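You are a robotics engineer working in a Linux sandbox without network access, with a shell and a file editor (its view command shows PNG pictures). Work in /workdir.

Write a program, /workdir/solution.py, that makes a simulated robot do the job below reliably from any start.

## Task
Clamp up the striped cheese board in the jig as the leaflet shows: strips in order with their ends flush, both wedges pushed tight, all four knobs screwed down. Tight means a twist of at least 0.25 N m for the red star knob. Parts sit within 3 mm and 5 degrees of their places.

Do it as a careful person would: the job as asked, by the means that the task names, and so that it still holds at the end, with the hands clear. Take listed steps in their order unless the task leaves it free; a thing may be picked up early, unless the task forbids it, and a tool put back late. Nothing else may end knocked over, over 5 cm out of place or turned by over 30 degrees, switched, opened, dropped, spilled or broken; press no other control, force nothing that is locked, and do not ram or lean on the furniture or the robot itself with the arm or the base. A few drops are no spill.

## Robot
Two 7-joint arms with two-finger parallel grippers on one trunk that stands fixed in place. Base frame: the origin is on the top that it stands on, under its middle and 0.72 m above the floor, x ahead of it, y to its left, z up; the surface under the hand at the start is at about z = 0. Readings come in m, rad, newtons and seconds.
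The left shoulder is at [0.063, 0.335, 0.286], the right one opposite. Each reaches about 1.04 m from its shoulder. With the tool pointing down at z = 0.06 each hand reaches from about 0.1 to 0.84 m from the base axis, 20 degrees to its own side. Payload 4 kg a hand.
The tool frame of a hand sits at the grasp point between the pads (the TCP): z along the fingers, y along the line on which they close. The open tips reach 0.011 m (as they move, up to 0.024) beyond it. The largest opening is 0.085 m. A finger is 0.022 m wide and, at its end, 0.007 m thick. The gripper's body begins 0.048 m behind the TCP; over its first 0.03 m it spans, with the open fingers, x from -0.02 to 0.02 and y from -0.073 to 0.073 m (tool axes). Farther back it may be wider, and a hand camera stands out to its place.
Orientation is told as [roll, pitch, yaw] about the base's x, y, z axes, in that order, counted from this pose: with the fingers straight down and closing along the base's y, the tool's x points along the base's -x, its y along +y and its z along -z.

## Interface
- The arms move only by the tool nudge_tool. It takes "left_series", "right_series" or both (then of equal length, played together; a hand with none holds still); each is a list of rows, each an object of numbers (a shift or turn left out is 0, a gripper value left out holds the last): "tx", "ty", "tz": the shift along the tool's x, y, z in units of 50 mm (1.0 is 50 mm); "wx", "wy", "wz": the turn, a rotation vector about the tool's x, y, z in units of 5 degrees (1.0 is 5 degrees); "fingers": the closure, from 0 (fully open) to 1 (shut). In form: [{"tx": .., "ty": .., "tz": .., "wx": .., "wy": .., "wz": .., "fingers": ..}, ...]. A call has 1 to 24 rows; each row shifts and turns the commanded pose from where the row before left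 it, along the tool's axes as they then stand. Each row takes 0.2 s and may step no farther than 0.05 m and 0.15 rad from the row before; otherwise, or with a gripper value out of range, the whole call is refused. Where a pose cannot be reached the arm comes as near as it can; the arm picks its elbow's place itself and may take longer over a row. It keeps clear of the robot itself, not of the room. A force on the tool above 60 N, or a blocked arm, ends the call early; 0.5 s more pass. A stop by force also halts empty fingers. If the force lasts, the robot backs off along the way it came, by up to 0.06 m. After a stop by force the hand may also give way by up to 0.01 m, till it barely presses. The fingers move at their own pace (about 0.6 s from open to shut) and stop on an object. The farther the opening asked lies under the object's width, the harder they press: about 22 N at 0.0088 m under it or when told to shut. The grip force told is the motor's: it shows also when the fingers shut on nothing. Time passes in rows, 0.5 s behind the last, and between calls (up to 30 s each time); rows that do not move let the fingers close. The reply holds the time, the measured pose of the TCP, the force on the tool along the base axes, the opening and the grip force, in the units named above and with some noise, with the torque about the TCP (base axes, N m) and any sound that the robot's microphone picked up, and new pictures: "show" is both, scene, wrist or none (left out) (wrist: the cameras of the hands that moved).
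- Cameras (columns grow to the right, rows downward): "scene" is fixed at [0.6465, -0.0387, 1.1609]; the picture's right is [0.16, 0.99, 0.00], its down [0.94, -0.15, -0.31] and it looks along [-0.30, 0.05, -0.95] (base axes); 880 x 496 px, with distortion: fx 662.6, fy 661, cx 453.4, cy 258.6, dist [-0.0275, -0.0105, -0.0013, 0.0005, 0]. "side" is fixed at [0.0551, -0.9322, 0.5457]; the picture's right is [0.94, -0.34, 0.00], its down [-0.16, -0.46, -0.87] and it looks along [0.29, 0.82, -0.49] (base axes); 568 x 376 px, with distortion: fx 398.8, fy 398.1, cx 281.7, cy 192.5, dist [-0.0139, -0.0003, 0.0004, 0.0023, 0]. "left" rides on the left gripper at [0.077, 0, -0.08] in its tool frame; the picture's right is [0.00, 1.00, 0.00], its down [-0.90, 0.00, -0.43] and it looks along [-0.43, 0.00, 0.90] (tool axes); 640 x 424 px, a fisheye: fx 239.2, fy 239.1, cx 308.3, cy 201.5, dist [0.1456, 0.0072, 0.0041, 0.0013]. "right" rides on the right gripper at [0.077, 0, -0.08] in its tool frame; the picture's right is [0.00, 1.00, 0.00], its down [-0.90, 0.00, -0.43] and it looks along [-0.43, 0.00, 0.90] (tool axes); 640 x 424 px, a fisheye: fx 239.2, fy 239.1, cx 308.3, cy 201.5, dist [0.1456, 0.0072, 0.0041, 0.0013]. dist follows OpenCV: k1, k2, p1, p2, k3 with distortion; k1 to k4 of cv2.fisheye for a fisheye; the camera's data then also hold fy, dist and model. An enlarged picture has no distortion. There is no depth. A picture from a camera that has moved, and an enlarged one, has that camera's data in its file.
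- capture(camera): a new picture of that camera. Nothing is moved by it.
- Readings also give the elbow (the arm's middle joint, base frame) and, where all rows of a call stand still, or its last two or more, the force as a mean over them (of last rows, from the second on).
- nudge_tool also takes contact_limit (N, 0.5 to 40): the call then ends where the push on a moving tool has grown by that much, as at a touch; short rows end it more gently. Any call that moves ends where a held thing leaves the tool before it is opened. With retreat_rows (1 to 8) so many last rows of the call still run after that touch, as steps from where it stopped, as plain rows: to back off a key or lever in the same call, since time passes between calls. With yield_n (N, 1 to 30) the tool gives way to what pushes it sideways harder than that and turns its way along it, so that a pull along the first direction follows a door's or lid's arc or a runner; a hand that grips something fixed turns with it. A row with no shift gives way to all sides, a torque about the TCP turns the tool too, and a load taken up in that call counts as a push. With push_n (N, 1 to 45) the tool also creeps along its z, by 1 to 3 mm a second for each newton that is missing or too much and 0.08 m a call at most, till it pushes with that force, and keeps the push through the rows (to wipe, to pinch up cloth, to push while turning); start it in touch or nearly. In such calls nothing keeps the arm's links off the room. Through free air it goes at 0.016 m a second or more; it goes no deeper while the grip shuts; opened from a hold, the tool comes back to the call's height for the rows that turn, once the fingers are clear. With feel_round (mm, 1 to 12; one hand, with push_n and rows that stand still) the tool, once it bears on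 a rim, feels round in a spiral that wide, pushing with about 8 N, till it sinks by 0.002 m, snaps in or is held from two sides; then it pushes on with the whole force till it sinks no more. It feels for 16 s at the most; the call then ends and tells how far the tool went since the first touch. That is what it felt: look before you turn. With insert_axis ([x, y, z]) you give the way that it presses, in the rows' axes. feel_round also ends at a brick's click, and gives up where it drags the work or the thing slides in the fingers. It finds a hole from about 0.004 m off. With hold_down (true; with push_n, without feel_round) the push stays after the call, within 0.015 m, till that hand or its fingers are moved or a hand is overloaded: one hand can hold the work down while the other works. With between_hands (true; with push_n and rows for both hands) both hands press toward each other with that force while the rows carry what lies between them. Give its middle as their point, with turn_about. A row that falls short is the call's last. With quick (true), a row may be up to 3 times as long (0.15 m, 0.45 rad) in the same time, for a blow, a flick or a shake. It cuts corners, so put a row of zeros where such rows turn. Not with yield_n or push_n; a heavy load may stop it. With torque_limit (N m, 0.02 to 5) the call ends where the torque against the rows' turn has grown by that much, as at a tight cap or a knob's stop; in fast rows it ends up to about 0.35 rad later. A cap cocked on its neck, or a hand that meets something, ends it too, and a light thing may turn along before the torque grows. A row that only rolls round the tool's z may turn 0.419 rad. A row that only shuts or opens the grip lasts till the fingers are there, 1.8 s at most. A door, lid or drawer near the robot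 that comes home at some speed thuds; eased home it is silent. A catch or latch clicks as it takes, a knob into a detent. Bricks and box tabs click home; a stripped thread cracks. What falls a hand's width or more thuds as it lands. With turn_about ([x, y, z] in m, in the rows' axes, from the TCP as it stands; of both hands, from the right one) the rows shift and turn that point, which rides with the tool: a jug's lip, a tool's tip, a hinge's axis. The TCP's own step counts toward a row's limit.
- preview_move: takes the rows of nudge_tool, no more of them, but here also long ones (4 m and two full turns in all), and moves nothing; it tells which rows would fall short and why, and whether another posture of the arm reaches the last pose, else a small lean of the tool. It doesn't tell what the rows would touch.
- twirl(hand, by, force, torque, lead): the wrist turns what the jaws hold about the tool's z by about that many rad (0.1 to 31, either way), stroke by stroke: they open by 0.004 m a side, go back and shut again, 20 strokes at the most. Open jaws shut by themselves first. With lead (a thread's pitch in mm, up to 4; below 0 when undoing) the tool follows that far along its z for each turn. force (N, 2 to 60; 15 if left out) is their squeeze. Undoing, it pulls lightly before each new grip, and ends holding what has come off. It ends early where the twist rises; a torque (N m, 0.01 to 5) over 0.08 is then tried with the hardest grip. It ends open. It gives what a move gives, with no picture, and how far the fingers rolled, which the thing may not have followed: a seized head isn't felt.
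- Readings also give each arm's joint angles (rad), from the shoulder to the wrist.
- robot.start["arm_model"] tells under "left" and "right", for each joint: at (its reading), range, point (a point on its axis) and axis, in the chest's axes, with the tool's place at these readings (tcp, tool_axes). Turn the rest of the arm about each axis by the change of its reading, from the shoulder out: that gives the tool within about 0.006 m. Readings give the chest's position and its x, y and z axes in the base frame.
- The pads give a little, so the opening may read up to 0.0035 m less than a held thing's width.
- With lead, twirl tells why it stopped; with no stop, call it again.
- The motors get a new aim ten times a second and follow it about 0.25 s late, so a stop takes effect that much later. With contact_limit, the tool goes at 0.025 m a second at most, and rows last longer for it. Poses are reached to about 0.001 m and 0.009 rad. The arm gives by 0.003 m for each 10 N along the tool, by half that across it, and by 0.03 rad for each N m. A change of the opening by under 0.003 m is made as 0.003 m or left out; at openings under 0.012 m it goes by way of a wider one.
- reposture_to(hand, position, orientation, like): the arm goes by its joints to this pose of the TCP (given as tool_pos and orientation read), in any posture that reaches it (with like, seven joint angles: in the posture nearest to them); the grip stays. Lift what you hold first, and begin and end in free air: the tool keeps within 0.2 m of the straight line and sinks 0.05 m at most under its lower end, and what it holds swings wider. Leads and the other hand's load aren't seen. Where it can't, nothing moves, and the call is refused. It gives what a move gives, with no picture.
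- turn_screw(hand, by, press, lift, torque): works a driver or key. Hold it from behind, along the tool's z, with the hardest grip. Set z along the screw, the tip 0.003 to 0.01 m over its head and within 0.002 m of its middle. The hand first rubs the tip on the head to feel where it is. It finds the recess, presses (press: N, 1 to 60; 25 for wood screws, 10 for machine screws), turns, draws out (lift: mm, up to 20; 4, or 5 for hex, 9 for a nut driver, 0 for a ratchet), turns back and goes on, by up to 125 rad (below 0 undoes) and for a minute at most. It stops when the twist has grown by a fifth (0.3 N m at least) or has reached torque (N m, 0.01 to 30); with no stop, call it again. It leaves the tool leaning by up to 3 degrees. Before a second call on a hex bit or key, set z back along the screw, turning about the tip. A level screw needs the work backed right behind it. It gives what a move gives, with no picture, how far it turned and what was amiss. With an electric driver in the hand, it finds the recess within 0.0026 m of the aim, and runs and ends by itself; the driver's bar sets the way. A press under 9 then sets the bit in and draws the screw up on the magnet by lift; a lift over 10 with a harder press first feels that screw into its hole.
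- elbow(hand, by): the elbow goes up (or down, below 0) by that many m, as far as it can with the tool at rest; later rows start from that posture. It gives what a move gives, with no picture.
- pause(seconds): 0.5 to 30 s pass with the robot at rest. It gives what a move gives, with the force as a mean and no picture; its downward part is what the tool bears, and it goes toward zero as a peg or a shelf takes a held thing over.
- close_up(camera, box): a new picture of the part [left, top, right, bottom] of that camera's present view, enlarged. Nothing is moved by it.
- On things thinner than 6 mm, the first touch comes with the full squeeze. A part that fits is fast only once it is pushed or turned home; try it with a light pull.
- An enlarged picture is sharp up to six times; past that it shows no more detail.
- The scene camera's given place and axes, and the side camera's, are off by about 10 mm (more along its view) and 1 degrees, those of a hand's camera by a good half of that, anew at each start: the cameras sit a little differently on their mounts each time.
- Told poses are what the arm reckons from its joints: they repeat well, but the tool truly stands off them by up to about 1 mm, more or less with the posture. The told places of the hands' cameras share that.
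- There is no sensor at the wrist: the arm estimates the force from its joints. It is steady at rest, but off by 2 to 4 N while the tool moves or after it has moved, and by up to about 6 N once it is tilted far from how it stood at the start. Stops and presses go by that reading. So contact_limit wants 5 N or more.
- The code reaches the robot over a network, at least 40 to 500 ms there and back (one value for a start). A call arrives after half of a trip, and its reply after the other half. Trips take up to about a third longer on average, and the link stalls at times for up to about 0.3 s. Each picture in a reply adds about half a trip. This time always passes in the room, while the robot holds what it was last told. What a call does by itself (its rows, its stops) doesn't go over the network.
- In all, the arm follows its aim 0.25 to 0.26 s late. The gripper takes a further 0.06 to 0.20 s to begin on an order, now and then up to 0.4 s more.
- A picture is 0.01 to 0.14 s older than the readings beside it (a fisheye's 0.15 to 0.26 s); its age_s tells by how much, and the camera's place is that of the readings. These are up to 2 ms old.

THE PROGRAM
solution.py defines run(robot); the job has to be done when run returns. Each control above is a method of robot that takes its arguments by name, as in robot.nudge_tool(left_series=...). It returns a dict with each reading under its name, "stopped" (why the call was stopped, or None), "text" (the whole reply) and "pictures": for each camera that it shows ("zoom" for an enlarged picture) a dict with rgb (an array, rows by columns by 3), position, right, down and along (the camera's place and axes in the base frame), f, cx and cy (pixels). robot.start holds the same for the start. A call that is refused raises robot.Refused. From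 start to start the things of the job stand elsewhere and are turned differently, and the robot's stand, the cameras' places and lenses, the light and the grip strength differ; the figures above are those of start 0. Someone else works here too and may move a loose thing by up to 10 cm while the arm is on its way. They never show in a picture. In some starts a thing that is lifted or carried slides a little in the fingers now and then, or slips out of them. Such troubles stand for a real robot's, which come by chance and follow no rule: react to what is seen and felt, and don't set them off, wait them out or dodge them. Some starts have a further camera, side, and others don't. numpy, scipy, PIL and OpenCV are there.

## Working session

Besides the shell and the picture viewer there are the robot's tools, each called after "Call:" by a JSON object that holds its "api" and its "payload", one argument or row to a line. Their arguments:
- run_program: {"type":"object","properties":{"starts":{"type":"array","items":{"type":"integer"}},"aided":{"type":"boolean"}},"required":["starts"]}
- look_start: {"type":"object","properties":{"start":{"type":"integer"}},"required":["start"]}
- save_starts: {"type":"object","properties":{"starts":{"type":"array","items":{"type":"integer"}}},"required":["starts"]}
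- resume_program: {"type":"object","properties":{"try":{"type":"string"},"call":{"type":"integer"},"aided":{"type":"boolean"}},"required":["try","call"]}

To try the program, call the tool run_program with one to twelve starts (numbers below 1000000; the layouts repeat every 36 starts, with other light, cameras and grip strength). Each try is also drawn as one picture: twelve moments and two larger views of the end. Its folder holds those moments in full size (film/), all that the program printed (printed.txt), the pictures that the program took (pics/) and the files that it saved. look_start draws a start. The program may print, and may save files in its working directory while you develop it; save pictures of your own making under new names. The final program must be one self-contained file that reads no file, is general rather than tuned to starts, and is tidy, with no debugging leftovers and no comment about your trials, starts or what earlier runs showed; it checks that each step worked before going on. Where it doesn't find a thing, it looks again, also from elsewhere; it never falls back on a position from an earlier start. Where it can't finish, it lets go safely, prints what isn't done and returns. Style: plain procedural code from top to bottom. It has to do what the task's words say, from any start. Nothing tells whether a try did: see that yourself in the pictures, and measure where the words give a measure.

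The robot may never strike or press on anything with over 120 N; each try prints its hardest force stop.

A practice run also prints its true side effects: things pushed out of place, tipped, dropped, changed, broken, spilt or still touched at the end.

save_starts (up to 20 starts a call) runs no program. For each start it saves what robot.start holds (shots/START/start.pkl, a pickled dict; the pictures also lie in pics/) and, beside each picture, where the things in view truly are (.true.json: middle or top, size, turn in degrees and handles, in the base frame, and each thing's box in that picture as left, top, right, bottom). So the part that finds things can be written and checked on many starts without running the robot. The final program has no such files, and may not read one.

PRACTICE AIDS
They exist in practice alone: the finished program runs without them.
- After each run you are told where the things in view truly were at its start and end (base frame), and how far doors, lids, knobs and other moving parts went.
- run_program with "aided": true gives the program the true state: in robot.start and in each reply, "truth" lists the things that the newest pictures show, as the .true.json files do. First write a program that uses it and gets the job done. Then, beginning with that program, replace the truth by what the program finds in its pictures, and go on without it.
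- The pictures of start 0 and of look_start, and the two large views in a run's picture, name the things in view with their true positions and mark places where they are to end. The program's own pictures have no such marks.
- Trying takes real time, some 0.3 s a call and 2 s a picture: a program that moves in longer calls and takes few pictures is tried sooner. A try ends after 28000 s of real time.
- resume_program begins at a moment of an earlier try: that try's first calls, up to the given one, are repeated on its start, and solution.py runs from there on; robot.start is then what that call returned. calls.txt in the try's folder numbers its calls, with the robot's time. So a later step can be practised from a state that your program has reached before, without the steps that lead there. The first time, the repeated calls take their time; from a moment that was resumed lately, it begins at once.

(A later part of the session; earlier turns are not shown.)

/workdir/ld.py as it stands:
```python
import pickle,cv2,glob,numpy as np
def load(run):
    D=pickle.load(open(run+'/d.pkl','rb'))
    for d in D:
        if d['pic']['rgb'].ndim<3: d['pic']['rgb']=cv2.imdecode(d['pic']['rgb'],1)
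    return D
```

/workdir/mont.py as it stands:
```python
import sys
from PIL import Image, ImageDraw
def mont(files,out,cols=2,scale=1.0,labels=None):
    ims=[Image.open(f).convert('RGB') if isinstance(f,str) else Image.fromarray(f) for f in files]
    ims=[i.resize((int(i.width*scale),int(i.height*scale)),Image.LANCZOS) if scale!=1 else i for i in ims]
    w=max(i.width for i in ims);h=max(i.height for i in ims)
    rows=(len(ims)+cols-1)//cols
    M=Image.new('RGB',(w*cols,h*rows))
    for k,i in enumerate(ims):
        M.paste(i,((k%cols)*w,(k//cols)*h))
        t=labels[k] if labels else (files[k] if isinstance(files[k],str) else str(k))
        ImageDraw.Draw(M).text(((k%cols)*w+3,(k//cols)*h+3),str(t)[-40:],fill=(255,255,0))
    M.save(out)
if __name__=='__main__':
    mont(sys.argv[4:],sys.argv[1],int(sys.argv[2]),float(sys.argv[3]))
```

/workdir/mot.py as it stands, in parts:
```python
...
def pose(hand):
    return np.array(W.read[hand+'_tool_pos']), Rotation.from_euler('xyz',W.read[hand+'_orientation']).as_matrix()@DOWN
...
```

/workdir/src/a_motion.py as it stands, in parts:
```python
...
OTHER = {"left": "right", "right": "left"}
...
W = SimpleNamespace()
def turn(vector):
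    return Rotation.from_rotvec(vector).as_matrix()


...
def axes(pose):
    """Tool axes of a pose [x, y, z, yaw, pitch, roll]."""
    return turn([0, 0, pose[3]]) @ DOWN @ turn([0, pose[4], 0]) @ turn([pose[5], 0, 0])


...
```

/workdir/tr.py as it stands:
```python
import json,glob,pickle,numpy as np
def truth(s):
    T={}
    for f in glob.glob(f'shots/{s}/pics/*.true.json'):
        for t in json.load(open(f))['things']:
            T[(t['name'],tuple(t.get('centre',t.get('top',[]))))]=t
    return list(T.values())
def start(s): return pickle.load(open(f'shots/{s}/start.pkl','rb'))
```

Call:
{"api": "run_program", "payload": {
  "starts": [1,4,7,8,9,12,16,17,19,26,28,34],
  "aided": true
}}

```text
start 1: the program ran to its end; ended at 136 s after 99 calls; force stops 0; side effects: none; picture: runs/011_start1/film.png
truly, at the start (base frame, m): walnut strip middle [0.344, 0.348, 0.016], turned -86.0 degrees; maple strip middle [0.171, -0.431, 0.01], turned 105.0 degrees; padauk strip middle [0.25, 0.3, 0.014], turned 86.0 degrees; maple strip middle [0.469, -0.424, 0.01], turned 174.0 degrees; walnut strip middle [0.335, 0.47, 0.016], turned -87.0 degrees; cherry strip middle [0.267, -0.253, 0.015], turned 117.0 degrees; walnut strip middle [0.223, 0.203, 0.013], turned 90.0 degrees; maple strip middle [0.328, 0.401, 0.016], turned -86.0 degrees; padauk strip middle [0.622, -0.339, 0.01], turned -149.0 degrees; maple strip middle [0.321, 0.258, 0.016], turned -91.0 degrees; walnut strip middle [0.25, -0.144, 0.007], turned 94.0 degrees; pressure bar middle [0.396, -0.407, 0.014], turned -168.0 degrees; yellow wedge middle [0.316, -0.364, 0.016], turned 87.0 degrees; clamping caul middle [0.485, -0.004, 0.012], turned -89.0 degrees; yellow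 wedge middle [0.441, -0.203, 0.016], turned -83.0 degrees; clamping caul middle [0.536, -0.345, 0.012], turned -93.0 degrees
truly, at the end (base frame, m): walnut strip middle [0.344, 0.348, 0.016], turned -86.0 degrees; maple strip middle [0.171, -0.431, 0.01], turned 105.0 degrees; padauk strip middle [0.25, 0.3, 0.014], turned 86.0 degrees; maple strip middle [0.469, -0.424, 0.01], turned 174.0 degrees; walnut strip middle [0.335, 0.47, 0.016], turned -87.0 degrees; cherry strip middle [0.267, -0.253, 0.015], turned 117.0 degrees; walnut strip middle [0.223, 0.203, 0.013], turned 90.0 degrees; maple strip middle [0.328, 0.401, 0.016], turned -86.0 degrees; padauk strip middle [0.622, -0.339, 0.01], turned -149.0 degrees; maple strip middle [0.321, 0.258, 0.016], turned -91.0 degrees; walnut strip middle [0.25, -0.144, 0.007], turned 94.0 degrees; pressure bar middle [0.396, -0.407, 0.014], turned -168.0 degrees; yellow wedge middle [0.316, -0.364, 0.016], turned 87.0 degrees; clamping caul middle [0.485, -0.004, 0.012], turned -89.0 degrees; yellow wedge middle [0.441, -0.203, 0.016], turned -83.0 degrees; clamping caul middle [0.536, -0.345, 0.012], turned -93.0 degrees
1 135.8 262.3292510509491 6083.101564645767

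start 4: the program ran to its end; ended at 149 s after 104 calls; force stops 0; side effects: none; picture: runs/011_start4/film.png
truly, at the start (base frame, m): walnut strip middle [0.334, 0.338, 0.016], turned -90.0 degrees; maple strip middle [0.246, -0.154, 0.014], turned -87.0 degrees; padauk strip middle [0.517, 0.275, 0.01], turned 89.0 degrees; maple strip middle [0.415, -0.393, 0.014], turned -87.0 degrees; walnut strip middle [0.261, 0.405, 0.015], turned -80.0 degrees; cherry strip middle [0.344, -0.243, 0.016], turned -91.0 degrees; walnut strip middle [0.569, 0.383, 0.01], turned 166.0 degrees; maple strip middle [0.128, 0.123, 0.01], turned 47.0 degrees; padauk strip middle [0.329, -0.334, 0.016], turned -91.0 degrees; maple strip middle [0.339, 0.285, 0.016], turned -73.0 degrees; walnut strip middle [0.336, -0.289, 0.016], turned -89.0 degrees; pressure bar middle [0.443, -0.488, 0.012], turned -108.0 degrees; yellow wedge middle [0.521, -0.395, 0.016], turned -1.0 degrees; clamping caul middle [0.484, -0.048, 0.012], turned -96.0 degrees; yellow wedge middle [0.484, -0.31, 0.016], turned 62.0 degrees; clamping caul middle [0.605, -0.368, 0.012], turned 96.0 degrees
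truly, at the end (base frame, m): walnut strip middle [0.334, 0.338, 0.016], turned -90.0 degrees; maple strip middle [0.246, -0.154, 0.014], turned -87.0 degrees; padauk strip middle [0.517, 0.275, 0.01], turned 89.0 degrees; maple strip middle [0.415, -0.393, 0.014], turned -87.0 degrees; walnut strip middle [0.261, 0.405, 0.015], turned -80.0 degrees; cherry strip middle [0.344, -0.243, 0.016], turned -91.0 degrees; walnut strip middle [0.569, 0.383, 0.01], turned 166.0 degrees; maple strip middle [0.128, 0.123, 0.01], turned 47.0 degrees; padauk strip middle [0.329, -0.334, 0.016], turned -91.0 degrees; maple strip middle [0.339, 0.285, 0.016], turned -73.0 degrees; walnut strip middle [0.336, -0.289, 0.016], turned -89.0 degrees; pressure bar middle [0.443, -0.488, 0.012], turned -108.0 degrees; yellow wedge middle [0.521, -0.395, 0.016], turned -1.0 degrees; clamping caul middle [0.484, -0.048, 0.012], turned -96.0 degrees; yellow wedge middle [0.484, -0.31, 0.016], turned 62.0 degrees; clamping caul middle [0.605, -0.368, 0.012], turned 96.0 degrees
4 149.2 273.64084219932556 6082.705420732498

start 7: the program ran to its end; ended at 145 s after 104 calls; force stops 0; side effects: none; picture: runs/011_start7/film.png
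truly, at the start (base frame, m): walnut strip middle [0.338, 0.356, 0.016], turned -84.0 degrees; maple strip middle [0.323, -0.157, 0.016], turned -98.0 degrees; padauk strip middle [0.325, 0.306, 0.016], turned -90.0 degrees; maple strip middle [0.543, -0.223, 0.01], turned -88.0 degrees; walnut strip middle [0.247, 0.464, 0.014], turned -80.0 degrees; cherry strip middle [0.329, -0.237, 0.016], turned -95.0 degrees; walnut strip middle [0.325, 0.185, 0.007], turned 90.0 degrees; maple strip middle [0.351, 0.412, 0.016], turned -84.0 degrees; padauk strip middle [0.319, -0.333, 0.016], turned -101.0 degrees; maple strip middle [0.326, 0.259, 0.016], turned -92.0 degrees; walnut strip middle [0.333, -0.287, 0.016], turned -91.0 degrees; pressure bar middle [0.159, -0.417, 0.009], turned -77.0 degrees; yellow wedge middle [0.378, -0.473, 0.016], turned -110.0 degrees; clamping caul middle [0.495, 0.039, 0.012], turned -85.0 degrees; yellow wedge middle [0.507, -0.328, 0.016], turned 109.0 degrees; clamping caul middle [0.587, -0.411, 0.012], turned 85.0 degrees
truly, at the end (base frame, m): walnut strip middle [0.338, 0.356, 0.016], turned -84.0 degrees; maple strip middle [0.323, -0.157, 0.016], turned -98.0 degrees; padauk strip middle [0.325, 0.306, 0.016], turned -90.0 degrees; maple strip middle [0.543, -0.223, 0.01], turned -88.0 degrees; walnut strip middle [0.247, 0.464, 0.014], turned -80.0 degrees; cherry strip middle [0.329, -0.237, 0.016], turned -95.0 degrees; walnut strip middle [0.325, 0.185, 0.007], turned 90.0 degrees; maple strip middle [0.351, 0.412, 0.016], turned -84.0 degrees; padauk strip middle [0.319, -0.333, 0.016], turned -101.0 degrees; maple strip middle [0.326, 0.259, 0.016], turned -92.0 degrees; walnut strip middle [0.333, -0.287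, 0.016], turned -91.0 degrees; pressure bar middle [0.159, -0.417, 0.009], turned -77.0 degrees; yellow wedge middle [0.378, -0.473, 0.016], turned -110.0 degrees; clamping caul middle [0.495, 0.039, 0.012], turned -85.0 degrees; yellow wedge middle [0.507, -0.328, 0.016], turned 109.0 degrees; clamping caul middle [0.587, -0.411, 0.012], turned 85.0 degrees
7 145.4 263.64519214630127 6081.252889633179

start 8: the program ran to its end; ended at 137 s after 109 calls; force stops 0; side effects: none; picture: runs/011_start8/film.png
truly, at the start (base frame, m): walnut strip middle [0.621, 0.402, 0.01], turned 88.0 degrees; maple strip middle [0.263, -0.172, 0.015], turned 101.0 degrees; padauk strip middle [0.33, 0.316, 0.016], turned -87.0 degrees; maple strip middle [0.34, -0.377, 0.016], turned -90.0 degrees; walnut strip middle [0.325, 0.44, 0.016], turned -93.0 degrees; cherry strip middle [0.348, -0.236, 0.016], turned -90.0 degrees; walnut strip middle [0.369, 0.209, 0.015], turned -111.0 degrees; maple strip middle [0.309, 0.369, 0.016], turned -79.0 degrees; padauk strip middle [0.34, -0.33, 0.016], turned -98.0 degrees; maple strip middle [0.33, 0.268, 0.016], turned -88.0 degrees; walnut strip middle [0.327, -0.283, 0.016], turned -96.0 degrees; pressure bar middle [0.324, -0.473, 0.013], turned -144.0 degrees; yellow wedge middle [0.537, -0.231, 0.016], turned 114.0 degrees; clamping caul middle [0.485, 0.009, 0.012], turned -93.0 degrees; yellow wedge middle [0.473, -0.217, 0.016], turned 153.0 degrees; clamping caul middle [0.585, -0.4, 0.012], turned -143.0 degrees
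truly, at the end (base frame, m): walnut strip middle [0.621, 0.402, 0.01], turned 88.0 degrees; maple strip middle [0.263, -0.172, 0.015], turned 101.0 degrees; padauk strip middle [0.33, 0.316, 0.016], turned -87.0 degrees; maple strip middle [0.34, -0.377, 0.016], turned -90.0 degrees; walnut strip middle [0.325, 0.44, 0.016], turned -93.0 degrees; cherry strip middle [0.348, -0.236, 0.016], turned -90.0 degrees; walnut strip middle [0.369, 0.209, 0.015], turned -111.0 degrees; maple strip middle [0.309, 0.369, 0.016], turned -79.0 degrees; padauk strip middle [0.34, -0.33, 0.016], turned -98.0 degrees; maple strip middle [0.33, 0.268, 0.016], turned -88.0 degrees; walnut strip middle [0.327, -0.283, 0.016], turned -96.0 degrees; pressure bar middle [0.324, -0.473, 0.013], turned -144.0 degrees; yellow wedge middle [0.537, -0.231, 0.016], turned 114.0 degrees; clamping caul middle [0.485, 0.009, 0.012], turned -93.0 degrees; yellow wedge middle [0.473, -0.217, 0.016], turned 153.0 degrees; clamping caul middle [0.585, -0.4, 0.012], turned -143.0 degrees
8 137.4 265.77047300338745 6080.061146259308

start 9: the program ran to its end; ended at 135 s after 99 calls; force stops 0; side effects: none; picture: runs/011_start9/film.png
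truly, at the start (base frame, m): walnut strip middle [0.33, 0.354, 0.016], turned -91.0 degrees; maple strip middle [0.316, -0.173, 0.016], turned -93.0 degrees; padauk strip middle [0.337, 0.31, 0.016], turned -93.0 degrees; maple strip middle [0.316, -0.386, 0.016], turned -87.0 degrees; walnut strip middle [0.508, 0.454, 0.01], turned 90.0 degrees; cherry strip middle [0.348, -0.232, 0.016], turned -90.0 degrees; walnut strip middle [0.255, 0.218, 0.014], turned -94.0 degrees; maple strip middle [0.341, 0.406, 0.016], turned -102.0 degrees; padauk strip middle [0.302, -0.344, 0.016], turned 92.0 degrees; maple strip middle [0.334, 0.272, 0.016], turned -91.0 degrees; walnut strip middle [0.317, -0.303, 0.016], turned -92.0 degrees; pressure bar middle [0.348, -0.479, 0.013], turned -41.0 degrees; yellow wedge middle [0.549, -0.232, 0.016], turned 83.0 degrees; clamping caul middle [0.475, 0.0, 0.012], turned -91.0 degrees; yellow wedge middle [0.621, -0.289, 0.016], turned -92.0 degrees; clamping caul middle [0.556, -0.428, 0.012], turned -40.0 degrees
truly, at the end (base frame, m): walnut strip middle [0.33, 0.354, 0.016], turned -91.0 degrees; maple strip middle [0.316, -0.173, 0.016], turned -93.0 degrees; padauk strip middle [0.337, 0.31, 0.016], turned -93.0 degrees; maple strip middle [0.316, -0.386, 0.016], turned -87.0 degrees; walnut strip middle [0.508, 0.454, 0.01], turned 90.0 degrees; cherry strip middle [0.348, -0.232, 0.016], turned -90.0 degrees; walnut strip middle [0.255, 0.218, 0.014], turned -94.0 degrees; maple strip middle [0.341, 0.406, 0.016], turned -102.0 degrees; padauk strip middle [0.302, -0.344, 0.016], turned 92.0 degrees; maple strip middle [0.334, 0.272, 0.016], turned -91.0 degrees; walnut strip middle [0.317, -0.303, 0.016],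 turned -92.0 degrees; pressure bar middle [0.348, -0.479, 0.013], turned -41.0 degrees; yellow wedge middle [0.549, -0.232, 0.016], turned 83.0 degrees; clamping caul middle [0.475, 0.0, 0.012], turned -91.0 degrees; yellow wedge middle [0.621, -0.289, 0.016], turned -92.0 degrees; clamping caul middle [0.556, -0.428, 0.012], turned -40.0 degrees
9 134.6 250.24820709228516 6103.759836435318

start 12: the program ran to its end; ended at 188 s after 119 calls; force stops 0; side effects: none; picture: runs/011_start12/film.png
truly, at the start (base frame, m): walnut strip middle [0.232, 0.717, 0.013], turned -109.0 degrees; maple strip middle [0.16, 0.043, 0.01], turned 90.0 degrees; padauk strip middle [0.484, 0.7, 0.01], turned -172.0 degrees; maple strip middle [0.654, 0.053, 0.01], turned -136.0 degrees; walnut strip middle [0.318, 0.861, 0.016], turned -95.0 degrees; cherry strip middle [0.331, 0.16, 0.016], turned -88.0 degrees; walnut strip middle [0.223, 0.612, 0.013], turned -89.0 degrees; maple strip middle [0.323, 0.796, 0.016], turned -89.0 degrees; padauk strip middle [0.47, 0.06, 0.01], turned 12.0 degrees; maple strip middle [0.318, 0.655, 0.016], turned -88.0 degrees; walnut strip middle [0.384, -0.047, 0.016], turned -9.0 degrees; pressure bar middle [0.192, -0.081, 0.009], turned 14.0 degrees; yellow wedge middle [0.676, 0.152, 0.016], turned -71.0 degrees; clamping caul middle [0.492, 0.451, 0.012], turned -94.0 degrees; yellow wedge middle [0.462, 0.189, 0.016], turned -114.0 degrees; clamping caul middle [0.524, 0.033, 0.012], turned -91.0 degrees
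truly, at the end (base frame, m): walnut strip middle [0.232, 0.717, 0.013], turned -109.0 degrees; maple strip middle [0.16, 0.043, 0.01], turned 90.0 degrees; padauk strip middle [0.484, 0.7, 0.01], turned -172.0 degrees; maple strip middle [0.654, 0.053, 0.01], turned -136.0 degrees; walnut strip middle [0.318, 0.861, 0.016], turned -95.0 degrees; cherry strip middle [0.331, 0.16, 0.016], turned -88.0 degrees; walnut strip middle [0.223, 0.612, 0.013], turned -89.0 degrees; maple strip middle [0.323, 0.796, 0.016], turned -89.0 degrees; padauk strip middle [0.47, 0.06, 0.01], turned 12.0 degrees; maple strip middle [0.318, 0.655, 0.016], turned -88.0 degrees; walnut strip middle [0.384, -0.047, 0.016], turned -9.0 degrees; pressure bar middle [0.192, -0.081, 0.009], turned 14.0 degrees; yellow wedge middle [0.676, 0.152, 0.016], turned -71.0 degrees; clamping caul middle [0.492, 0.451, 0.012], turned -94.0 degrees; yellow wedge middle [0.462, 0.189, 0.016], turned -114.0 degrees; clamping caul middle [0.524, 0.033, 0.012], turned -91.0 degrees
short sv left [ 0.515  0.84   0.305 -3.142  0.     0.   ] [ 0.477  0.84   0.305 -3.14   0.002  0.002] None
12 187.4 302.9431879520416 6109.756017446518

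start 16: the program ran to its end; ended at 145 s after 104 calls; force stops 0; side effects: none; picture: runs/011_start16/film.png
truly, at the start (base frame, m): walnut strip middle [0.33, 0.404, 0.016], turned -91.0 degrees; maple strip middle [0.332, -0.115, 0.016], turned -93.0 degrees; padauk strip middle [0.334, 0.365, 0.016], turned -90.0 degrees; maple strip middle [0.322, -0.308, 0.016], turned 63.0 degrees; walnut strip middle [0.338, 0.543, 0.007], turned 92.0 degrees; cherry strip middle [0.332, -0.183, 0.016], turned -88.0 degrees; walnut strip middle [0.243, 0.25, 0.014], turned -75.0 degrees; maple strip middle [0.283, 0.446, 0.016], turned 81.0 degrees; padauk strip middle [0.255, -0.471, 0.01], turned 84.0 degrees; maple strip middle [0.316, 0.324, 0.016], turned -87.0 degrees; walnut strip middle [0.333, -0.237, 0.016], turned -91.0 degrees; pressure bar middle [0.333, -0.387, 0.015], turned -87.0 degrees; yellow wedge middle [0.472, -0.146, 0.016], turned -94.0 degrees; clamping caul middle [0.5, 0.071, 0.012], turned -95.0 degrees; yellow wedge middle [0.611, -0.231, 0.016], turned -58.0 degrees; clamping caul middle [0.537, -0.288, 0.012], turned -86.0 degrees
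truly, at the end (base frame, m): walnut strip middle [0.33, 0.404, 0.016], turned -91.0 degrees; maple strip middle [0.332, -0.115, 0.016], turned -93.0 degrees; padauk strip middle [0.334, 0.365, 0.016], turned -90.0 degrees; maple strip middle [0.322, -0.308, 0.016], turned 63.0 degrees; walnut strip middle [0.338, 0.543, 0.007], turned 92.0 degrees; cherry strip middle [0.332, -0.183, 0.016], turned -88.0 degrees; walnut strip middle [0.243, 0.25, 0.014], turned -75.0 degrees; maple strip middle [0.283, 0.446, 0.016], turned 81.0 degrees; padauk strip middle [0.255, -0.471, 0.01], turned 84.0 degrees; maple strip middle [0.316, 0.324, 0.016], turned -87.0 degrees; walnut strip middle [0.333, -0.237, 0.016], turned -91.0 degrees; pressure bar middle [0.333, -0.387, 0.015], turned -87.0 degrees; yellow wedge middle [0.472, -0.146, 0.016], turned -94.0 degrees; clamping caul middle [0.5, 0.071, 0.012], turned -95.0 degrees; yellow wedge middle [0.611, -0.231, 0.016], turned -58.0 degrees; clamping caul middle [0.537, -0.288, 0.012], turned -86.0 degrees
16 144.9 265.2185263633728 6110.752801895142

start 17: the program ran to its end; ended at 151 s after 104 calls; force stops 0; side effects: none; picture: runs/011_start17/film.png
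truly, at the start (base frame, m): walnut strip middle [0.33, 0.354, 0.016], turned -91.0 degrees; maple strip middle [0.144, -0.104, 0.01], turned 87.0 degrees; padauk strip middle [0.248, 0.309, 0.014], turned -80.0 degrees; maple strip middle [0.171, -0.401, 0.01], turned 86.0 degrees; walnut strip middle [0.406, 0.491, 0.007], turned 96.0 degrees; cherry strip middle [0.332, -0.219, 0.016], turned -93.0 degrees; walnut strip middle [0.333, 0.213, 0.016], turned -85.0 degrees; maple strip middle [0.564, 0.332, 0.01], turned -177.0 degrees; padauk strip middle [0.272, -0.356, 0.015], turned 84.0 degrees; maple strip middle [0.314, 0.257, 0.016], turned -88.0 degrees; walnut strip middle [0.347, -0.282, 0.016], turned -84.0 degrees; pressure bar middle [0.303, -0.484, 0.012], turned -123.0 degrees; yellow wedge middle [0.465, -0.352, 0.016], turned 6.0 degrees; clamping caul middle [0.499, 0.025, 0.012], turned -91.0 degrees; yellow wedge middle [0.469, -0.229, 0.016], turned -158.0 degrees; clamping caul middle [0.549, -0.374, 0.012], turned -79.0 degrees
truly, at the end (base frame, m): walnut strip middle [0.33, 0.354, 0.016], turned -91.0 degrees; maple strip middle [0.144, -0.104, 0.01], turned 87.0 degrees; padauk strip middle [0.248, 0.309, 0.014], turned -80.0 degrees; maple strip middle [0.171, -0.401, 0.01], turned 86.0 degrees; walnut strip middle [0.406, 0.491, 0.007], turned 96.0 degrees; cherry strip middle [0.332, -0.219, 0.016], turned -93.0 degrees; walnut strip middle [0.333, 0.213, 0.016], turned -85.0 degrees; maple strip middle [0.564, 0.332, 0.01], turned -177.0 degrees; padauk strip middle [0.272, -0.356, 0.015], turned 84.0 degrees; maple strip middle [0.314, 0.257, 0.016], turned -88.0 degrees; walnut strip middle [0.347, -0.282, 0.016], turned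 -84.0 degrees; pressure bar middle [0.303, -0.484, 0.012], turned -123.0 degrees; yellow wedge middle [0.465, -0.352, 0.016], turned 6.0 degrees; clamping caul middle [0.499, 0.025, 0.012], turned -91.0 degrees; yellow wedge middle [0.469, -0.229, 0.016], turned -158.0 degrees; clamping caul middle [0.549, -0.374, 0.012], turned -79.0 degrees
17 150.9 268.2963857650757 6109.772157907486

start 19: the program ran to its end; ended at 137 s after 94 calls; force stops 0; side effects: none; picture: runs/011_start19/film.png
truly, at the start (base frame, m): walnut strip middle [0.393, 0.414, 0.015], turned 93.0 degrees; maple strip middle [0.326, -0.129, 0.016], turned -89.0 degrees; padauk strip middle [0.32, 0.367, 0.016], turned -91.0 degrees; maple strip middle [0.258, -0.459, 0.01], turned -109.0 degrees; walnut strip middle [0.311, 0.451, 0.016], turned -86.0 degrees; cherry strip middle [0.278, -0.191, 0.016], turned -88.0 degrees; walnut strip middle [0.328, 0.25, 0.016], turned -91.0 degrees; maple strip middle [0.568, 0.468, 0.01], turned -150.0 degrees; padauk strip middle [0.228, -0.279, 0.013], turned -67.0 degrees; maple strip middle [0.257, 0.325, 0.014], turned -89.0 degrees; walnut strip middle [0.655, -0.21, 0.01], turned 138.0 degrees; pressure bar middle [0.537, -0.409, 0.009], turned -113.0 degrees; yellow wedge middle [0.463, -0.184, 0.016], turned -90.0 degrees; clamping caul middle [0.502, -0.005, 0.012], turned -86.0 degrees; yellow wedge middle [0.41, -0.419, 0.016], turned 158.0 degrees; clamping caul middle [0.575, -0.323, 0.012], turned 2.0 degrees
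truly, at the end (base frame, m): walnut strip middle [0.393, 0.414, 0.015], turned 93.0 degrees; maple strip middle [0.326, -0.129, 0.016], turned -89.0 degrees; padauk strip middle [0.32, 0.367, 0.016], turned -91.0 degrees; maple strip middle [0.258, -0.459, 0.01], turned -109.0 degrees; walnut strip middle [0.311, 0.451, 0.016], turned -86.0 degrees; cherry strip middle [0.278, -0.191, 0.016], turned -88.0 degrees; walnut strip middle [0.328, 0.25, 0.016], turned -91.0 degrees; maple strip middle [0.568, 0.468, 0.01], turned -150.0 degrees; padauk strip middle [0.228, -0.279, 0.013], turned -67.0 degrees; maple strip middle [0.257, 0.325, 0.014], turned -89.0 degrees; walnut strip middle [0.655, -0.21, 0.01], turned 138.0 degrees; pressure bar middle [0.537, -0.409, 0.009], turned -113.0 degrees; yellow wedge middle [0.463, -0.184, 0.016], turned -90.0 degrees; clamping caul middle [0.502, -0.005, 0.012], turned -86.0 degrees; yellow wedge middle [0.41, -0.419, 0.016], turned 158.0 degrees; clamping caul middle [0.575, -0.323, 0.012], turned 2.0 degrees
19 136.5 241.85864877700806 6147.393594741821

start 26: the program ran to its end; ended at 142 s after 94 calls; force stops 0; side effects: none; picture: runs/011_start26/film.png
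truly, at the start (base frame, m): walnut strip middle [0.34, 0.394, 0.016], turned 68.0 degrees; maple strip middle [0.343, -0.166, 0.016], turned -92.0 degrees; padauk strip middle [0.26, 0.325, 0.015], turned 83.0 degrees; maple strip middle [0.322, -0.328, 0.016], turned -95.0 degrees; walnut strip middle [0.382, 0.493, 0.007], turned -83.0 degrees; cherry strip middle [0.301, -0.25, 0.016], turned -76.0 degrees; walnut strip middle [0.272, 0.207, 0.015], turned -100.0 degrees; maple strip middle [0.632, 0.372, 0.01], turned -68.0 degrees; padauk strip middle [0.443, -0.415, 0.01], turned -177.0 degrees; maple strip middle [0.281, 0.276, 0.016], turned -95.0 degrees; walnut strip middle [0.625, -0.347, 0.01], turned 161.0 degrees; pressure bar middle [0.233, -0.44, 0.009], turned 175.0 degrees; yellow wedge middle [0.484, -0.376, 0.016], turned -177.0 degrees; clamping caul middle [0.51, 0.015, 0.012], turned -92.0 degrees; yellow wedge middle [0.479, -0.195, 0.016], turned 162.0 degrees; clamping caul middle [0.555, -0.363, 0.012], turned -87.0 degrees
truly, at the end (base frame, m): walnut strip middle [0.34, 0.394, 0.016], turned 68.0 degrees; maple strip middle [0.343, -0.166, 0.016], turned -92.0 degrees; padauk strip middle [0.26, 0.325, 0.015], turned 83.0 degrees; maple strip middle [0.322, -0.328, 0.016], turned -95.0 degrees; walnut strip middle [0.382, 0.493, 0.007], turned -83.0 degrees; cherry strip middle [0.301, -0.25, 0.016], turned -76.0 degrees; walnut strip middle [0.272, 0.207, 0.015], turned -100.0 degrees; maple strip middle [0.632, 0.372, 0.01], turned -68.0 degrees; padauk strip middle [0.443, -0.415, 0.01], turned -177.0 degrees; maple strip middle [0.281, 0.276, 0.016], turned -95.0 degrees; walnut strip middle [0.625, -0.347, 0.01], turned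 161.0 degrees; pressure bar middle [0.233, -0.44, 0.009], turned 175.0 degrees; yellow wedge middle [0.484, -0.376, 0.016], turned -177.0 degrees; clamping caul middle [0.51, 0.015, 0.012], turned -92.0 degrees; yellow wedge middle [0.479, -0.195, 0.016], turned 162.0 degrees; clamping caul middle [0.555, -0.363, 0.012], turned -87.0 degrees
26 142.4 249.39016938209534 6147.181386947632

start 28: the program ran to its end; ended at 152 s after 119 calls; force stops 0; side effects: none; picture: runs/011_start28/film.png
truly, at the start (base frame, m): walnut strip middle [0.31, 0.439, 0.016], turned 89.0 degrees; maple strip middle [0.368, -0.165, 0.016], turned 83.0 degrees; padauk strip middle [0.331, 0.331, 0.016], turned -87.0 degrees; maple strip middle [0.339, -0.509, 0.01], turned 80.0 degrees; walnut strip middle [0.278, 0.49, 0.007], turned -89.0 degrees; cherry strip middle [0.347, -0.227, 0.016], turned -93.0 degrees; walnut strip middle [0.326, 0.213, 0.016], turned -97.0 degrees; maple strip middle [0.344, 0.4, 0.016], turned -89.0 degrees; padauk strip middle [0.351, -0.33, 0.016], turned -96.0 degrees; maple strip middle [0.32, 0.265, 0.016], turned -95.0 degrees; walnut strip middle [0.336, -0.279, 0.016], turned -92.0 degrees; pressure bar middle [0.411, -0.386, 0.014], turned -85.0 degrees; yellow wedge middle [0.653, -0.297, 0.016], turned 0.0 degrees; clamping caul middle [0.487, 0.085, 0.012], turned -82.0 degrees; yellow wedge middle [0.212, -0.368, 0.016], turned 24.0 degrees; clamping caul middle [0.534, -0.31, 0.012], turned -89.0 degrees
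truly, at the end (base frame, m): walnut strip middle [0.31, 0.439, 0.016], turned 89.0 degrees; maple strip middle [0.368, -0.165, 0.016], turned 83.0 degrees; padauk strip middle [0.331, 0.331, 0.016], turned -87.0 degrees; maple strip middle [0.339, -0.509, 0.01], turned 80.0 degrees; walnut strip middle [0.278, 0.49, 0.007], turned -89.0 degrees; cherry strip middle [0.347, -0.227, 0.016], turned -93.0 degrees; walnut strip middle [0.326, 0.213, 0.016], turned -97.0 degrees; maple strip middle [0.344, 0.4, 0.016], turned -89.0 degrees; padauk strip middle [0.351, -0.33, 0.016], turned -96.0 degrees; maple strip middle [0.32, 0.265, 0.016], turned -95.0 degrees; walnut strip middle [0.336, -0.279, 0.016], turned -92.0 degrees; pressure bar middle [0.411, -0.386, 0.014], turned -85.0 degrees; yellow wedge middle [0.653, -0.297, 0.016], turned 0.0 degrees; clamping caul middle [0.487, 0.085, 0.012], turned -82.0 degrees; yellow wedge middle [0.212, -0.368, 0.016], turned 24.0 degrees; clamping caul middle [0.534, -0.31, 0.012], turned -89.0 degrees
28 152.4 268.31355452537537 6146.8812799453735

start 34: the program ran to its end; ended at 176 s after 109 calls; force stops 0; side effects: none; picture: runs/011_start34/film.png
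truly, at the start (base frame, m): walnut strip middle [0.151, 0.961, 0.01], turned 106.0 degrees; maple strip middle [0.309, 0.303, 0.016], turned -61.0 degrees; padauk strip middle [0.323, 0.813, 0.016], turned -93.0 degrees; maple strip middle [0.336, 0.148, 0.016], turned -73.0 degrees; walnut strip middle [0.345, 0.955, 0.016], turned -85.0 degrees; cherry strip middle [0.453, 0.107, 0.01], turned 3.0 degrees; walnut strip middle [0.328, 0.707, 0.016], turned -82.0 degrees; maple strip middle [0.345, 0.885, 0.016], turned -95.0 degrees; padauk strip middle [0.161, 0.074, 0.01], turned -102.0 degrees; maple strip middle [0.386, 0.753, 0.016], turned -90.0 degrees; walnut strip middle [0.314, 0.233, 0.016], turned -89.0 degrees; pressure bar middle [0.356, -0.024, 0.009], turned -109.0 degrees; yellow wedge middle [0.647, 0.24, 0.016], turned 137.0 degrees; clamping caul middle [0.5, 0.498, 0.012], turned -83.0 degrees; yellow wedge middle [0.445, 0.235, 0.016], turned 29.0 degrees; clamping caul middle [0.54, 0.145, 0.012], turned -97.0 degrees
truly, at the end (base frame, m): walnut strip middle [0.151, 0.961, 0.01], turned 106.0 degrees; maple strip middle [0.309, 0.303, 0.016], turned -61.0 degrees; padauk strip middle [0.323, 0.813, 0.016], turned -93.0 degrees; maple strip middle [0.336, 0.148, 0.016], turned -73.0 degrees; walnut strip middle [0.345, 0.955, 0.016], turned -85.0 degrees; cherry strip middle [0.453, 0.107, 0.01], turned 3.0 degrees; walnut strip middle [0.328, 0.707, 0.016], turned -82.0 degrees; maple strip middle [0.345, 0.885, 0.016], turned -95.0 degrees; padauk strip middle [0.161, 0.074, 0.01], turned -102.0 degrees; maple strip middle [0.386, 0.753, 0.016], turned -90.0 degrees; walnut strip middle [0.314, 0.233, 0.016], turned -89.0 degrees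; pressure bar middle [0.356, -0.024, 0.009], turned -109.0 degrees; yellow wedge middle [0.647, 0.24, 0.016], turned 137.0 degrees; clamping caul middle [0.5, 0.498, 0.012], turned -83.0 degrees; yellow wedge middle [0.445, 0.235, 0.016], turned 29.0 degrees; clamping caul middle [0.54, 0.145, 0.012], turned -97.0 degrees
short sv left [ 0.515  0.948  0.305 -3.142  0.     0.   ] [ 0.285  0.948  0.305 -3.14   0.003  0.   ] None
34 176.2 282.8963770866394 6136.963163137436
```

```bash
cd /workdir && cat > src/b_camera.py <<'EOF'


def camera(view, mount=None):
    """Place and axes of the camera that took a view, with its mount's error taken out."""
    mount = W.mount[view.hand] if mount is None else mount
    return view.place + view.axes @ mount[:3], view.axes @ turn(mount[3:])


def project(view, points, mount=None):
    place, frame = camera(view, mount)
    local = (points - place) @ frame
    return view.middle + view.focal * local[..., :2] / np.maximum(local[..., 2:], 1e-3)


def rays(view, pixels, mount=None):
    place, frame = camera(view, mount)
    ways = np.c_[(pixels - view.middle) / view.focal, np.ones(len(pixels))] @ frame.T
    return place, ways / np.linalg.norm(ways, axis=1, keepdims=True)


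def sample(image, pixels):
    flat = pixels.reshape(len(pixels), -1, 2).astype(np.float32)
    return cv2.remap(image, flat, None, cv2.INTER_LINEAR).reshape(pixels.shape[:-1] + image.shape[2:])


def grid(low, high, cell, height):
    x, y = np.meshgrid(np.arange(low[0], high[0], cell), np.arange(low[1], high[1], cell), indexing="ij")
    return np.stack([x, y, np.full_like(x, height)], -1)


def make_view(hand, picture, pose, opening):
    left, _, right = np.linalg.svd(np.c_[picture["right"], picture["down"], picture["along"]])
    view = SimpleNamespace(hand=hand, place=np.array(picture["position"]), axes=left @ right, focal=picture["f"],
                           middle=np.array([picture["cx"], picture["cy"]]), rgb=picture["rgb"])
    view.clear = np.ones(view.rgb.shape[:2], np.float32)
    for side in (-1, 1):
        levels = [(0.026, opening / 2 - 0.002, opening / 2 + 0.011), (-0.02, opening / 2 - 0.002, opening / 2 + 0.026),
                  (-0.05, 0, 0.07)]
        finger = np.array([[x, side * y, z] for z, *span in levels for y in span for x in (-0.014, 0.014)])
        outline = project(view, pose[:3] + finger @ axes(pose).T)
        cv2.fillConvexPoly(view.clear, cv2.convexHull(np.int32(outline)), 0)
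    return view


def calibrate(hand, views):
    """Find how the hand's camera sits on its mount from points that several views share."""
    sift, found = cv2.SIFT_create(1500, contrastThreshold=0.012), []
    for view in views:
        place, frame = camera(view)
        middle = rays(view, np.array([[320.0, 320.0]]))[1][0]
        middle = place - middle * place[2] / middle[2]
        plane = grid(middle - 0.3, middle + 0.3, 0.0009, 0.015)
        pixels = project(view, plane)
        mask = cv2.erode(np.uint8(sample(view.clear, pixels) > 0.99), np.ones((15, 15)))
        marks, codes = sift.detectAndCompute(cv2.cvtColor(sample(view.rgb, pixels), cv2.COLOR_RGB2GRAY), mask)
        if len(marks) > 10:
            points = plane[0, 0] + 0.0009 * np.array([[mark.pt[1], mark.pt[0], 0] for mark in marks])
            found.append((view, points, codes))
    pairs = []
    for i, (first, points, codes) in enumerate(found):
        for second, others, other_codes in found[:i]:
            links = [(a.queryIdx, a.trainIdx) for a, b in cv2.BFMatcher().knnMatch(codes, other_codes, k=2)
                     if a.distance < 0.75 * b.distance and np.linalg.norm(points[a.queryIdx] - others[a.trainIdx]) < 0.04]
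            if len(links) > 5:
                a, b = np.array(links).T
                pairs.append((first, project(first, points[a]), second, project(second, others[b])))

    def gaps(mount):
        result = [mount * [0.02, 0.02, 0.02, 0.01, 0.01, 0.01]]
        for first, pixels, second, other_pixels in pairs:
            (place, ways), (other_place, other_ways) = rays(first, pixels, mount), rays(second, other_pixels, mount)
            normals = np.cross(ways, other_ways)
            result.append(normals @ (other_place - place) / np.linalg.norm(normals, axis=1))
        return np.concatenate(result) * 1000

    mount = W.mount[hand]
    for tolerance in (3.0, 0.8, 0.25):
        mount = least_squares(gaps, mount, loss="cauchy", f_scale=tolerance, x_scale=0.001).x
    W.mount[hand] = mount
    return int(np.sum(np.abs(gaps(mount)) < 0.5)), len(gaps(mount))
EOF
cat > lib.py <<'EOF'
import glob,re,pickle,os,time,sys
import numpy as np
np.set_printoptions(precision=3,suppress=True,linewidth=200)
for f in sorted(glob.glob('/workdir/src/[a-w]_*.py')): exec(compile(open(f).read(),f,'exec'))
from ld import load
from mont import mont
from tr import truth
def views_of(run,cal=True):
    D=load(run);W.mount={h:np.zeros(6) for h in OTHER}
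    if cal and os.path.exists(run+'/mount.pkl'): W.mount=pickle.load(open(run+'/mount.pkl','rb'))
    V=[]
    for d in D:
        v=make_view(d['hand'],d['pic'],d['pose'],d.get('width',0.085));v.tag=d['tag'];v.pose=d['pose'];V.append(v)
    return V
def layout(run): return int(run.split('start')[-1])%36
RUNS=sorted(glob.glob('runs/011_start*'),key=layout)
EOF
cat > t.py <<'EOF'
from lib import *
for run in RUNS:
    V=views_of(run,False);out={}
    for h in OTHER:
        t=time.time()
        n=calibrate(h,[v for v in V if v.hand==h and v.tag[:3] in('cal',)]);m1=W.mount[h].copy();t=time.time()-t
        n2=calibrate(h,[v for v in V if v.hand==h and v.tag[:3] in('cal','sv','fir')])
        print(layout(run),h,n,np.round(m1*1000,1),n2,np.round((W.mount[h]-m1)*1000,1),round(t,1))
    pickle.dump(W.mount,open(run+'/mount.pkl','wb'))
EOF
python3 t.py
```

```text
1 left (417, 524) [   -0.3   -83.    286.5     2.6   275.7 -1172.8] (6, 6) [   0.3   83.  -286.5   -2.6 -275.7 1172.8] 1.9
1 right (557, 634) [  -0.3  -84.7  287.6  771.6  120.  2676.1] (6, 6) [    0.3    84.7  -287.6  -771.6  -120.  -2676.1] 1.1
4 left (509, 518) [  -0.5  -83.5  287.7   90.6  172.4 -547.5] (6, 6) [   0.5   83.5 -287.7  -90.6 -172.4  547.5] 1.0
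4 right (645, 681) [  -0.8  -84.1  286.1  -68.9  194.9 -234.9] (6, 6) [   0.8   84.1 -286.1   68.9 -194.9  234.9] 0.8
7 left (420, 477) [  -0.5  -85.2  293.2   -6.4 -114.   277.4] (6, 6) [   0.5   85.2 -293.2    6.4  114.  -277.4] 0.8
7 right (336, 427) [   0.5  -85.   291.5   79.  -154.6  477.4] (6, 6) [  -0.5   85.  -291.5  -79.   154.6 -477.4] 0.9
8 left (460, 568) [  -0.2  -82.1  285.7   42.6  171.7 -678.7] (6, 6) [   0.2   82.1 -285.7  -42.6 -171.7  678.7] 1.2
8 right (531, 545) [  -0.4  -82.8  286.  -487.9  280.4   -1.5] (6, 6) [   0.4   82.8 -286.   487.9 -280.4    1.5] 1.2
9 left (353, 366) [    0.    -82.8   284.6    38.1   307.4 -1100.1] (6, 6) [  -0.    82.8 -284.6  -38.1 -307.4 1100.1] 1.0
9 right (463, 474) [  -1.1  -83.9  284.7  -25.   213.6 -511. ] (6, 6) [   1.1   83.9 -284.7   25.  -213.6  511. ] 1.0
12 left (725, 765) [  0.1 -83.1 285.7  57.1 -65.7 290.2] (6, 6) [  -0.1   83.1 -285.7  -57.1   65.7 -290.2] 0.9
12 right (357, 426) [   0.   -83.1  285.4 -130.6   -8.6    9. ] (6, 6) [  -0.    83.1 -285.4  130.6    8.6   -9. ] 1.1
16 left (394, 529) [  -0.4  -78.8  276.5   97.2  186.  -512.2] (6, 6) [   0.4   78.8 -276.5  -97.2 -186.   512.2] 1.1
16 right (409, 542) [  -0.6  -83.4  291.4  -50.1 -189.1  406.4] (6, 6) [   0.6   83.4 -291.4   50.1  189.1 -406.4] 1.4
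17 left (548, 605) [   0.4  -84.5  282.8  254.5  231.4 -489. ] (6, 6) [  -0.4   84.5 -282.8 -254.5 -231.4  489. ] 1.1
17 right (505, 531) [  -0.1  -82.   283.9   79.7 -214.   646.5] (6, 6) [   0.1   82.  -283.9  -79.7  214.  -646.5] 1.0
19 left (491, 511) [  -0.1  -83.6  288.9 -298.3 -150.6    4. ] (13, 29) [   0.1   83.6 -288.9  291.7  139.3    0.4] 1.1
19 right (353, 425) [  0.6 -83.7 285.6  26.1 -71.   -4.5] (6, 6) [  -0.6   83.7 -285.6  -26.1   71.     4.5] 0.9
26 left (527, 552) [   -0.2   -84.2   286.7  -156.1   217.7 -1172.9] (6, 6) [   0.2   84.2 -286.7  156.1 -217.7 1172.9] 1.0
26 right (431, 442) [  -0.1  -83.4  286.1   19.9  111.5 -945.3] (6, 6) [   0.1   83.4 -286.1  -19.9 -111.5  945.3] 0.9
28 left (399, 522) [ -0.4 -84.2 287.9 -88.8  53.1   1.7] (6, 6) [   0.4   84.2 -287.9   88.8  -53.1   -1.7] 1.0
28 right (525, 635) [  -0.2  -84.9  289.4 -165.2 -154.2  811.8] (6, 6) [   0.2   84.9 -289.4  165.2  154.2 -811.8] 1.1
34 left (571, 670) [   0.6  -84.4  288.  -311.8 -904.6 1644.9] (6, 6) [   -0.6    84.4  -288.    311.8   904.6 -1644.9] 1.1
34 right (640, 673) [   0.3  -84.2  288.9  112.4 -327.7  861.2] (6, 6) [  -0.3   84.2 -288.9 -112.4  327.7 -861.2] 2.0
```

```bash
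cd /workdir && python3 - <<'EOF'
s=open('src/b_camera.py').read()
s=s.replace("""            normals = np.cross(ways, other_ways)
            result.append(normals @ (other_place - place) / np.linalg.norm(normals, axis=1))""","""            normals = np.cross(ways, other_place - place)
            result.append(0.3 * np.sum(normals * other_ways, axis=1) / np.linalg.norm(normals, axis=1))""")
open('src/b_camera.py','w').write(s)
EOF
python3 t.py
```

```text
1 left (327, 524) [2.  0.2 0.9 5.1 1.3 5. ] (1033, 1778) [ 0.1 -0.   2.4  1.7 -1.1  2. ] 0.9
1 right (358, 634) [-4.3  0.6  0.8 -2.7  4.9  2.2] (560, 1083) [-0.3 -1.   4.4  0.6  2.2 -3. ] 0.7
4 left (283, 518) [  2.1  -3.5  -2.2   1.2   1.3 -12. ] (1033, 1951) [ 0.6 -0.2  4.4  3.2 -3.8  7. ] 1.0
4 right (420, 681) [   1.8  118.9 -407.3   -4.6   12.8  -14.4] (83, 134) [  -1.7 -114.9  404.    10.5    6.   -16.7] 1.0
7 left (208, 477) [  3.  -27.5  86.8  -4.2   1.8   2.6] (301, 780) [  1.4  23.  -79.8   1.3  -0.2  -0.9] 0.8
7 right (250, 427) [  3.3  11.3 -20.3   6.1  -4.8 -15.8] (306, 642) [-0.  -4.8 16.2  0.6 -3.1  8.1] 0.7
8 left (285, 568) [-1.7 -8.2 13.  -6.7  5.7  6.9] (846, 1908) [  2.1   6.2 -21.2   0.9  -5.6  -1.4] 0.8
8 right (260, 545) [ -2.5 -31.7 103.3  10.8  -4.1  -9.7] (202, 390) [ -1.   28.  -99.6   1.1  -2.6   6.2] 0.8
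9 left (202, 366) [-3.8 -5.   3.6  5.2 -1.3 -2.2] (664, 1379) [ 0.4  2.7 -7.3  1.9 -2.2  2.4] 0.7
9 right (265, 474) [  3.5  -2.2   2.8 -11.1  -6.4  10.1] (367, 798) [  0.1   2.2  -6.7   1.4   3.6 -10.3] 0.8
12 left (530, 765) [ 1.8  1.3  5.6  7.3  6.2 -9.3] (1277, 2248) [ 0.8 -1.   0.9 -2.2 -3.   0.2] 0.8
12 right (202, 426) [ -3.1 -15.7  50.2   0.6  -3.   -1.2] (178, 390) [-0.1 -3.7 13.9  1.3  0.6  0.4] 0.8
16 left (288, 529) [ -2.9   3.8 -21.8  -8.    3.    4.2] (875, 1862) [ 0.9 -3.2 11.6  0.1 -1.8 -2.3] 0.8
16 right (310, 542) [ -2.3   4.9   2.1   3.8 -10.2  -0.3] (397, 777) [-0.3 -1.4  6.1  1.3  3.5 -7.3] 0.9
17 left (313, 605) [  3.3 -30.1  89.1  -9.7  -8.2   4. ] (340, 773) [   1.8   30.9 -107.4    1.2    1.5   -6. ] 0.9
17 right (312, 531) [ 0.2 -9.9  0.6 -3.1 -7.1 12.6] (454, 871) [ 0.1  2.5 -9.8 -0.   0.5 -2.4] 0.8
19 left (254, 511) [  -48.9   732.6 -2580.5    -0.3    -3.9   -18. ] (6, 6) [  48.9 -732.6 2580.5    0.3    3.9   18. ] 1.0
19 right (217, 425) [  -9.6  133.6 -455.8  -11.2    3.4    4.4] (23, 53) [  21.3 -132.1  455.7    4.5  -23.5  -82.6] 0.8
26 left (310, 552) [  0.1 -40.4 132.2  -1.6  -4.7   5.5] (180, 440) [  -1.3   39.8 -139.6    0.6    5.2   -2.3] 0.8
26 right (253, 442) [  4.   -7.3  -2.   -8.9 -10.   -4.9] (342, 664) [ -0.1   2.6 -10.3  -0.2  -0.2   3. ] 0.7
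28 left (280, 522) [-10.3   2.7  -4.4  -5.2  -2.5   8.7] (755, 1660) [ 1.2 -1.3  4.5  0.4 -1.5 -4.9] 0.7
28 right (316, 635) [  -4.6   39.2 -137.2    2.5   14.6    0.1] (404, 782) [  -0.3   40.1 -133.8    1.6   -5.1   12.6] 0.8
34 left (361, 670) [ 3.2  0.9  7.6 -0.3 -8.9  8.3] (1591, 3237) [ -0.4   3.2 -10.6   0.    2.7  -3.3] 1.0
34 right (374, 673) [-1.9 -1.6  7.2 -4.2 -3.4 -7.1] (333, 628) [ 0.1  0.   0.6  0.6  0.3 -1.7] 1.0
```

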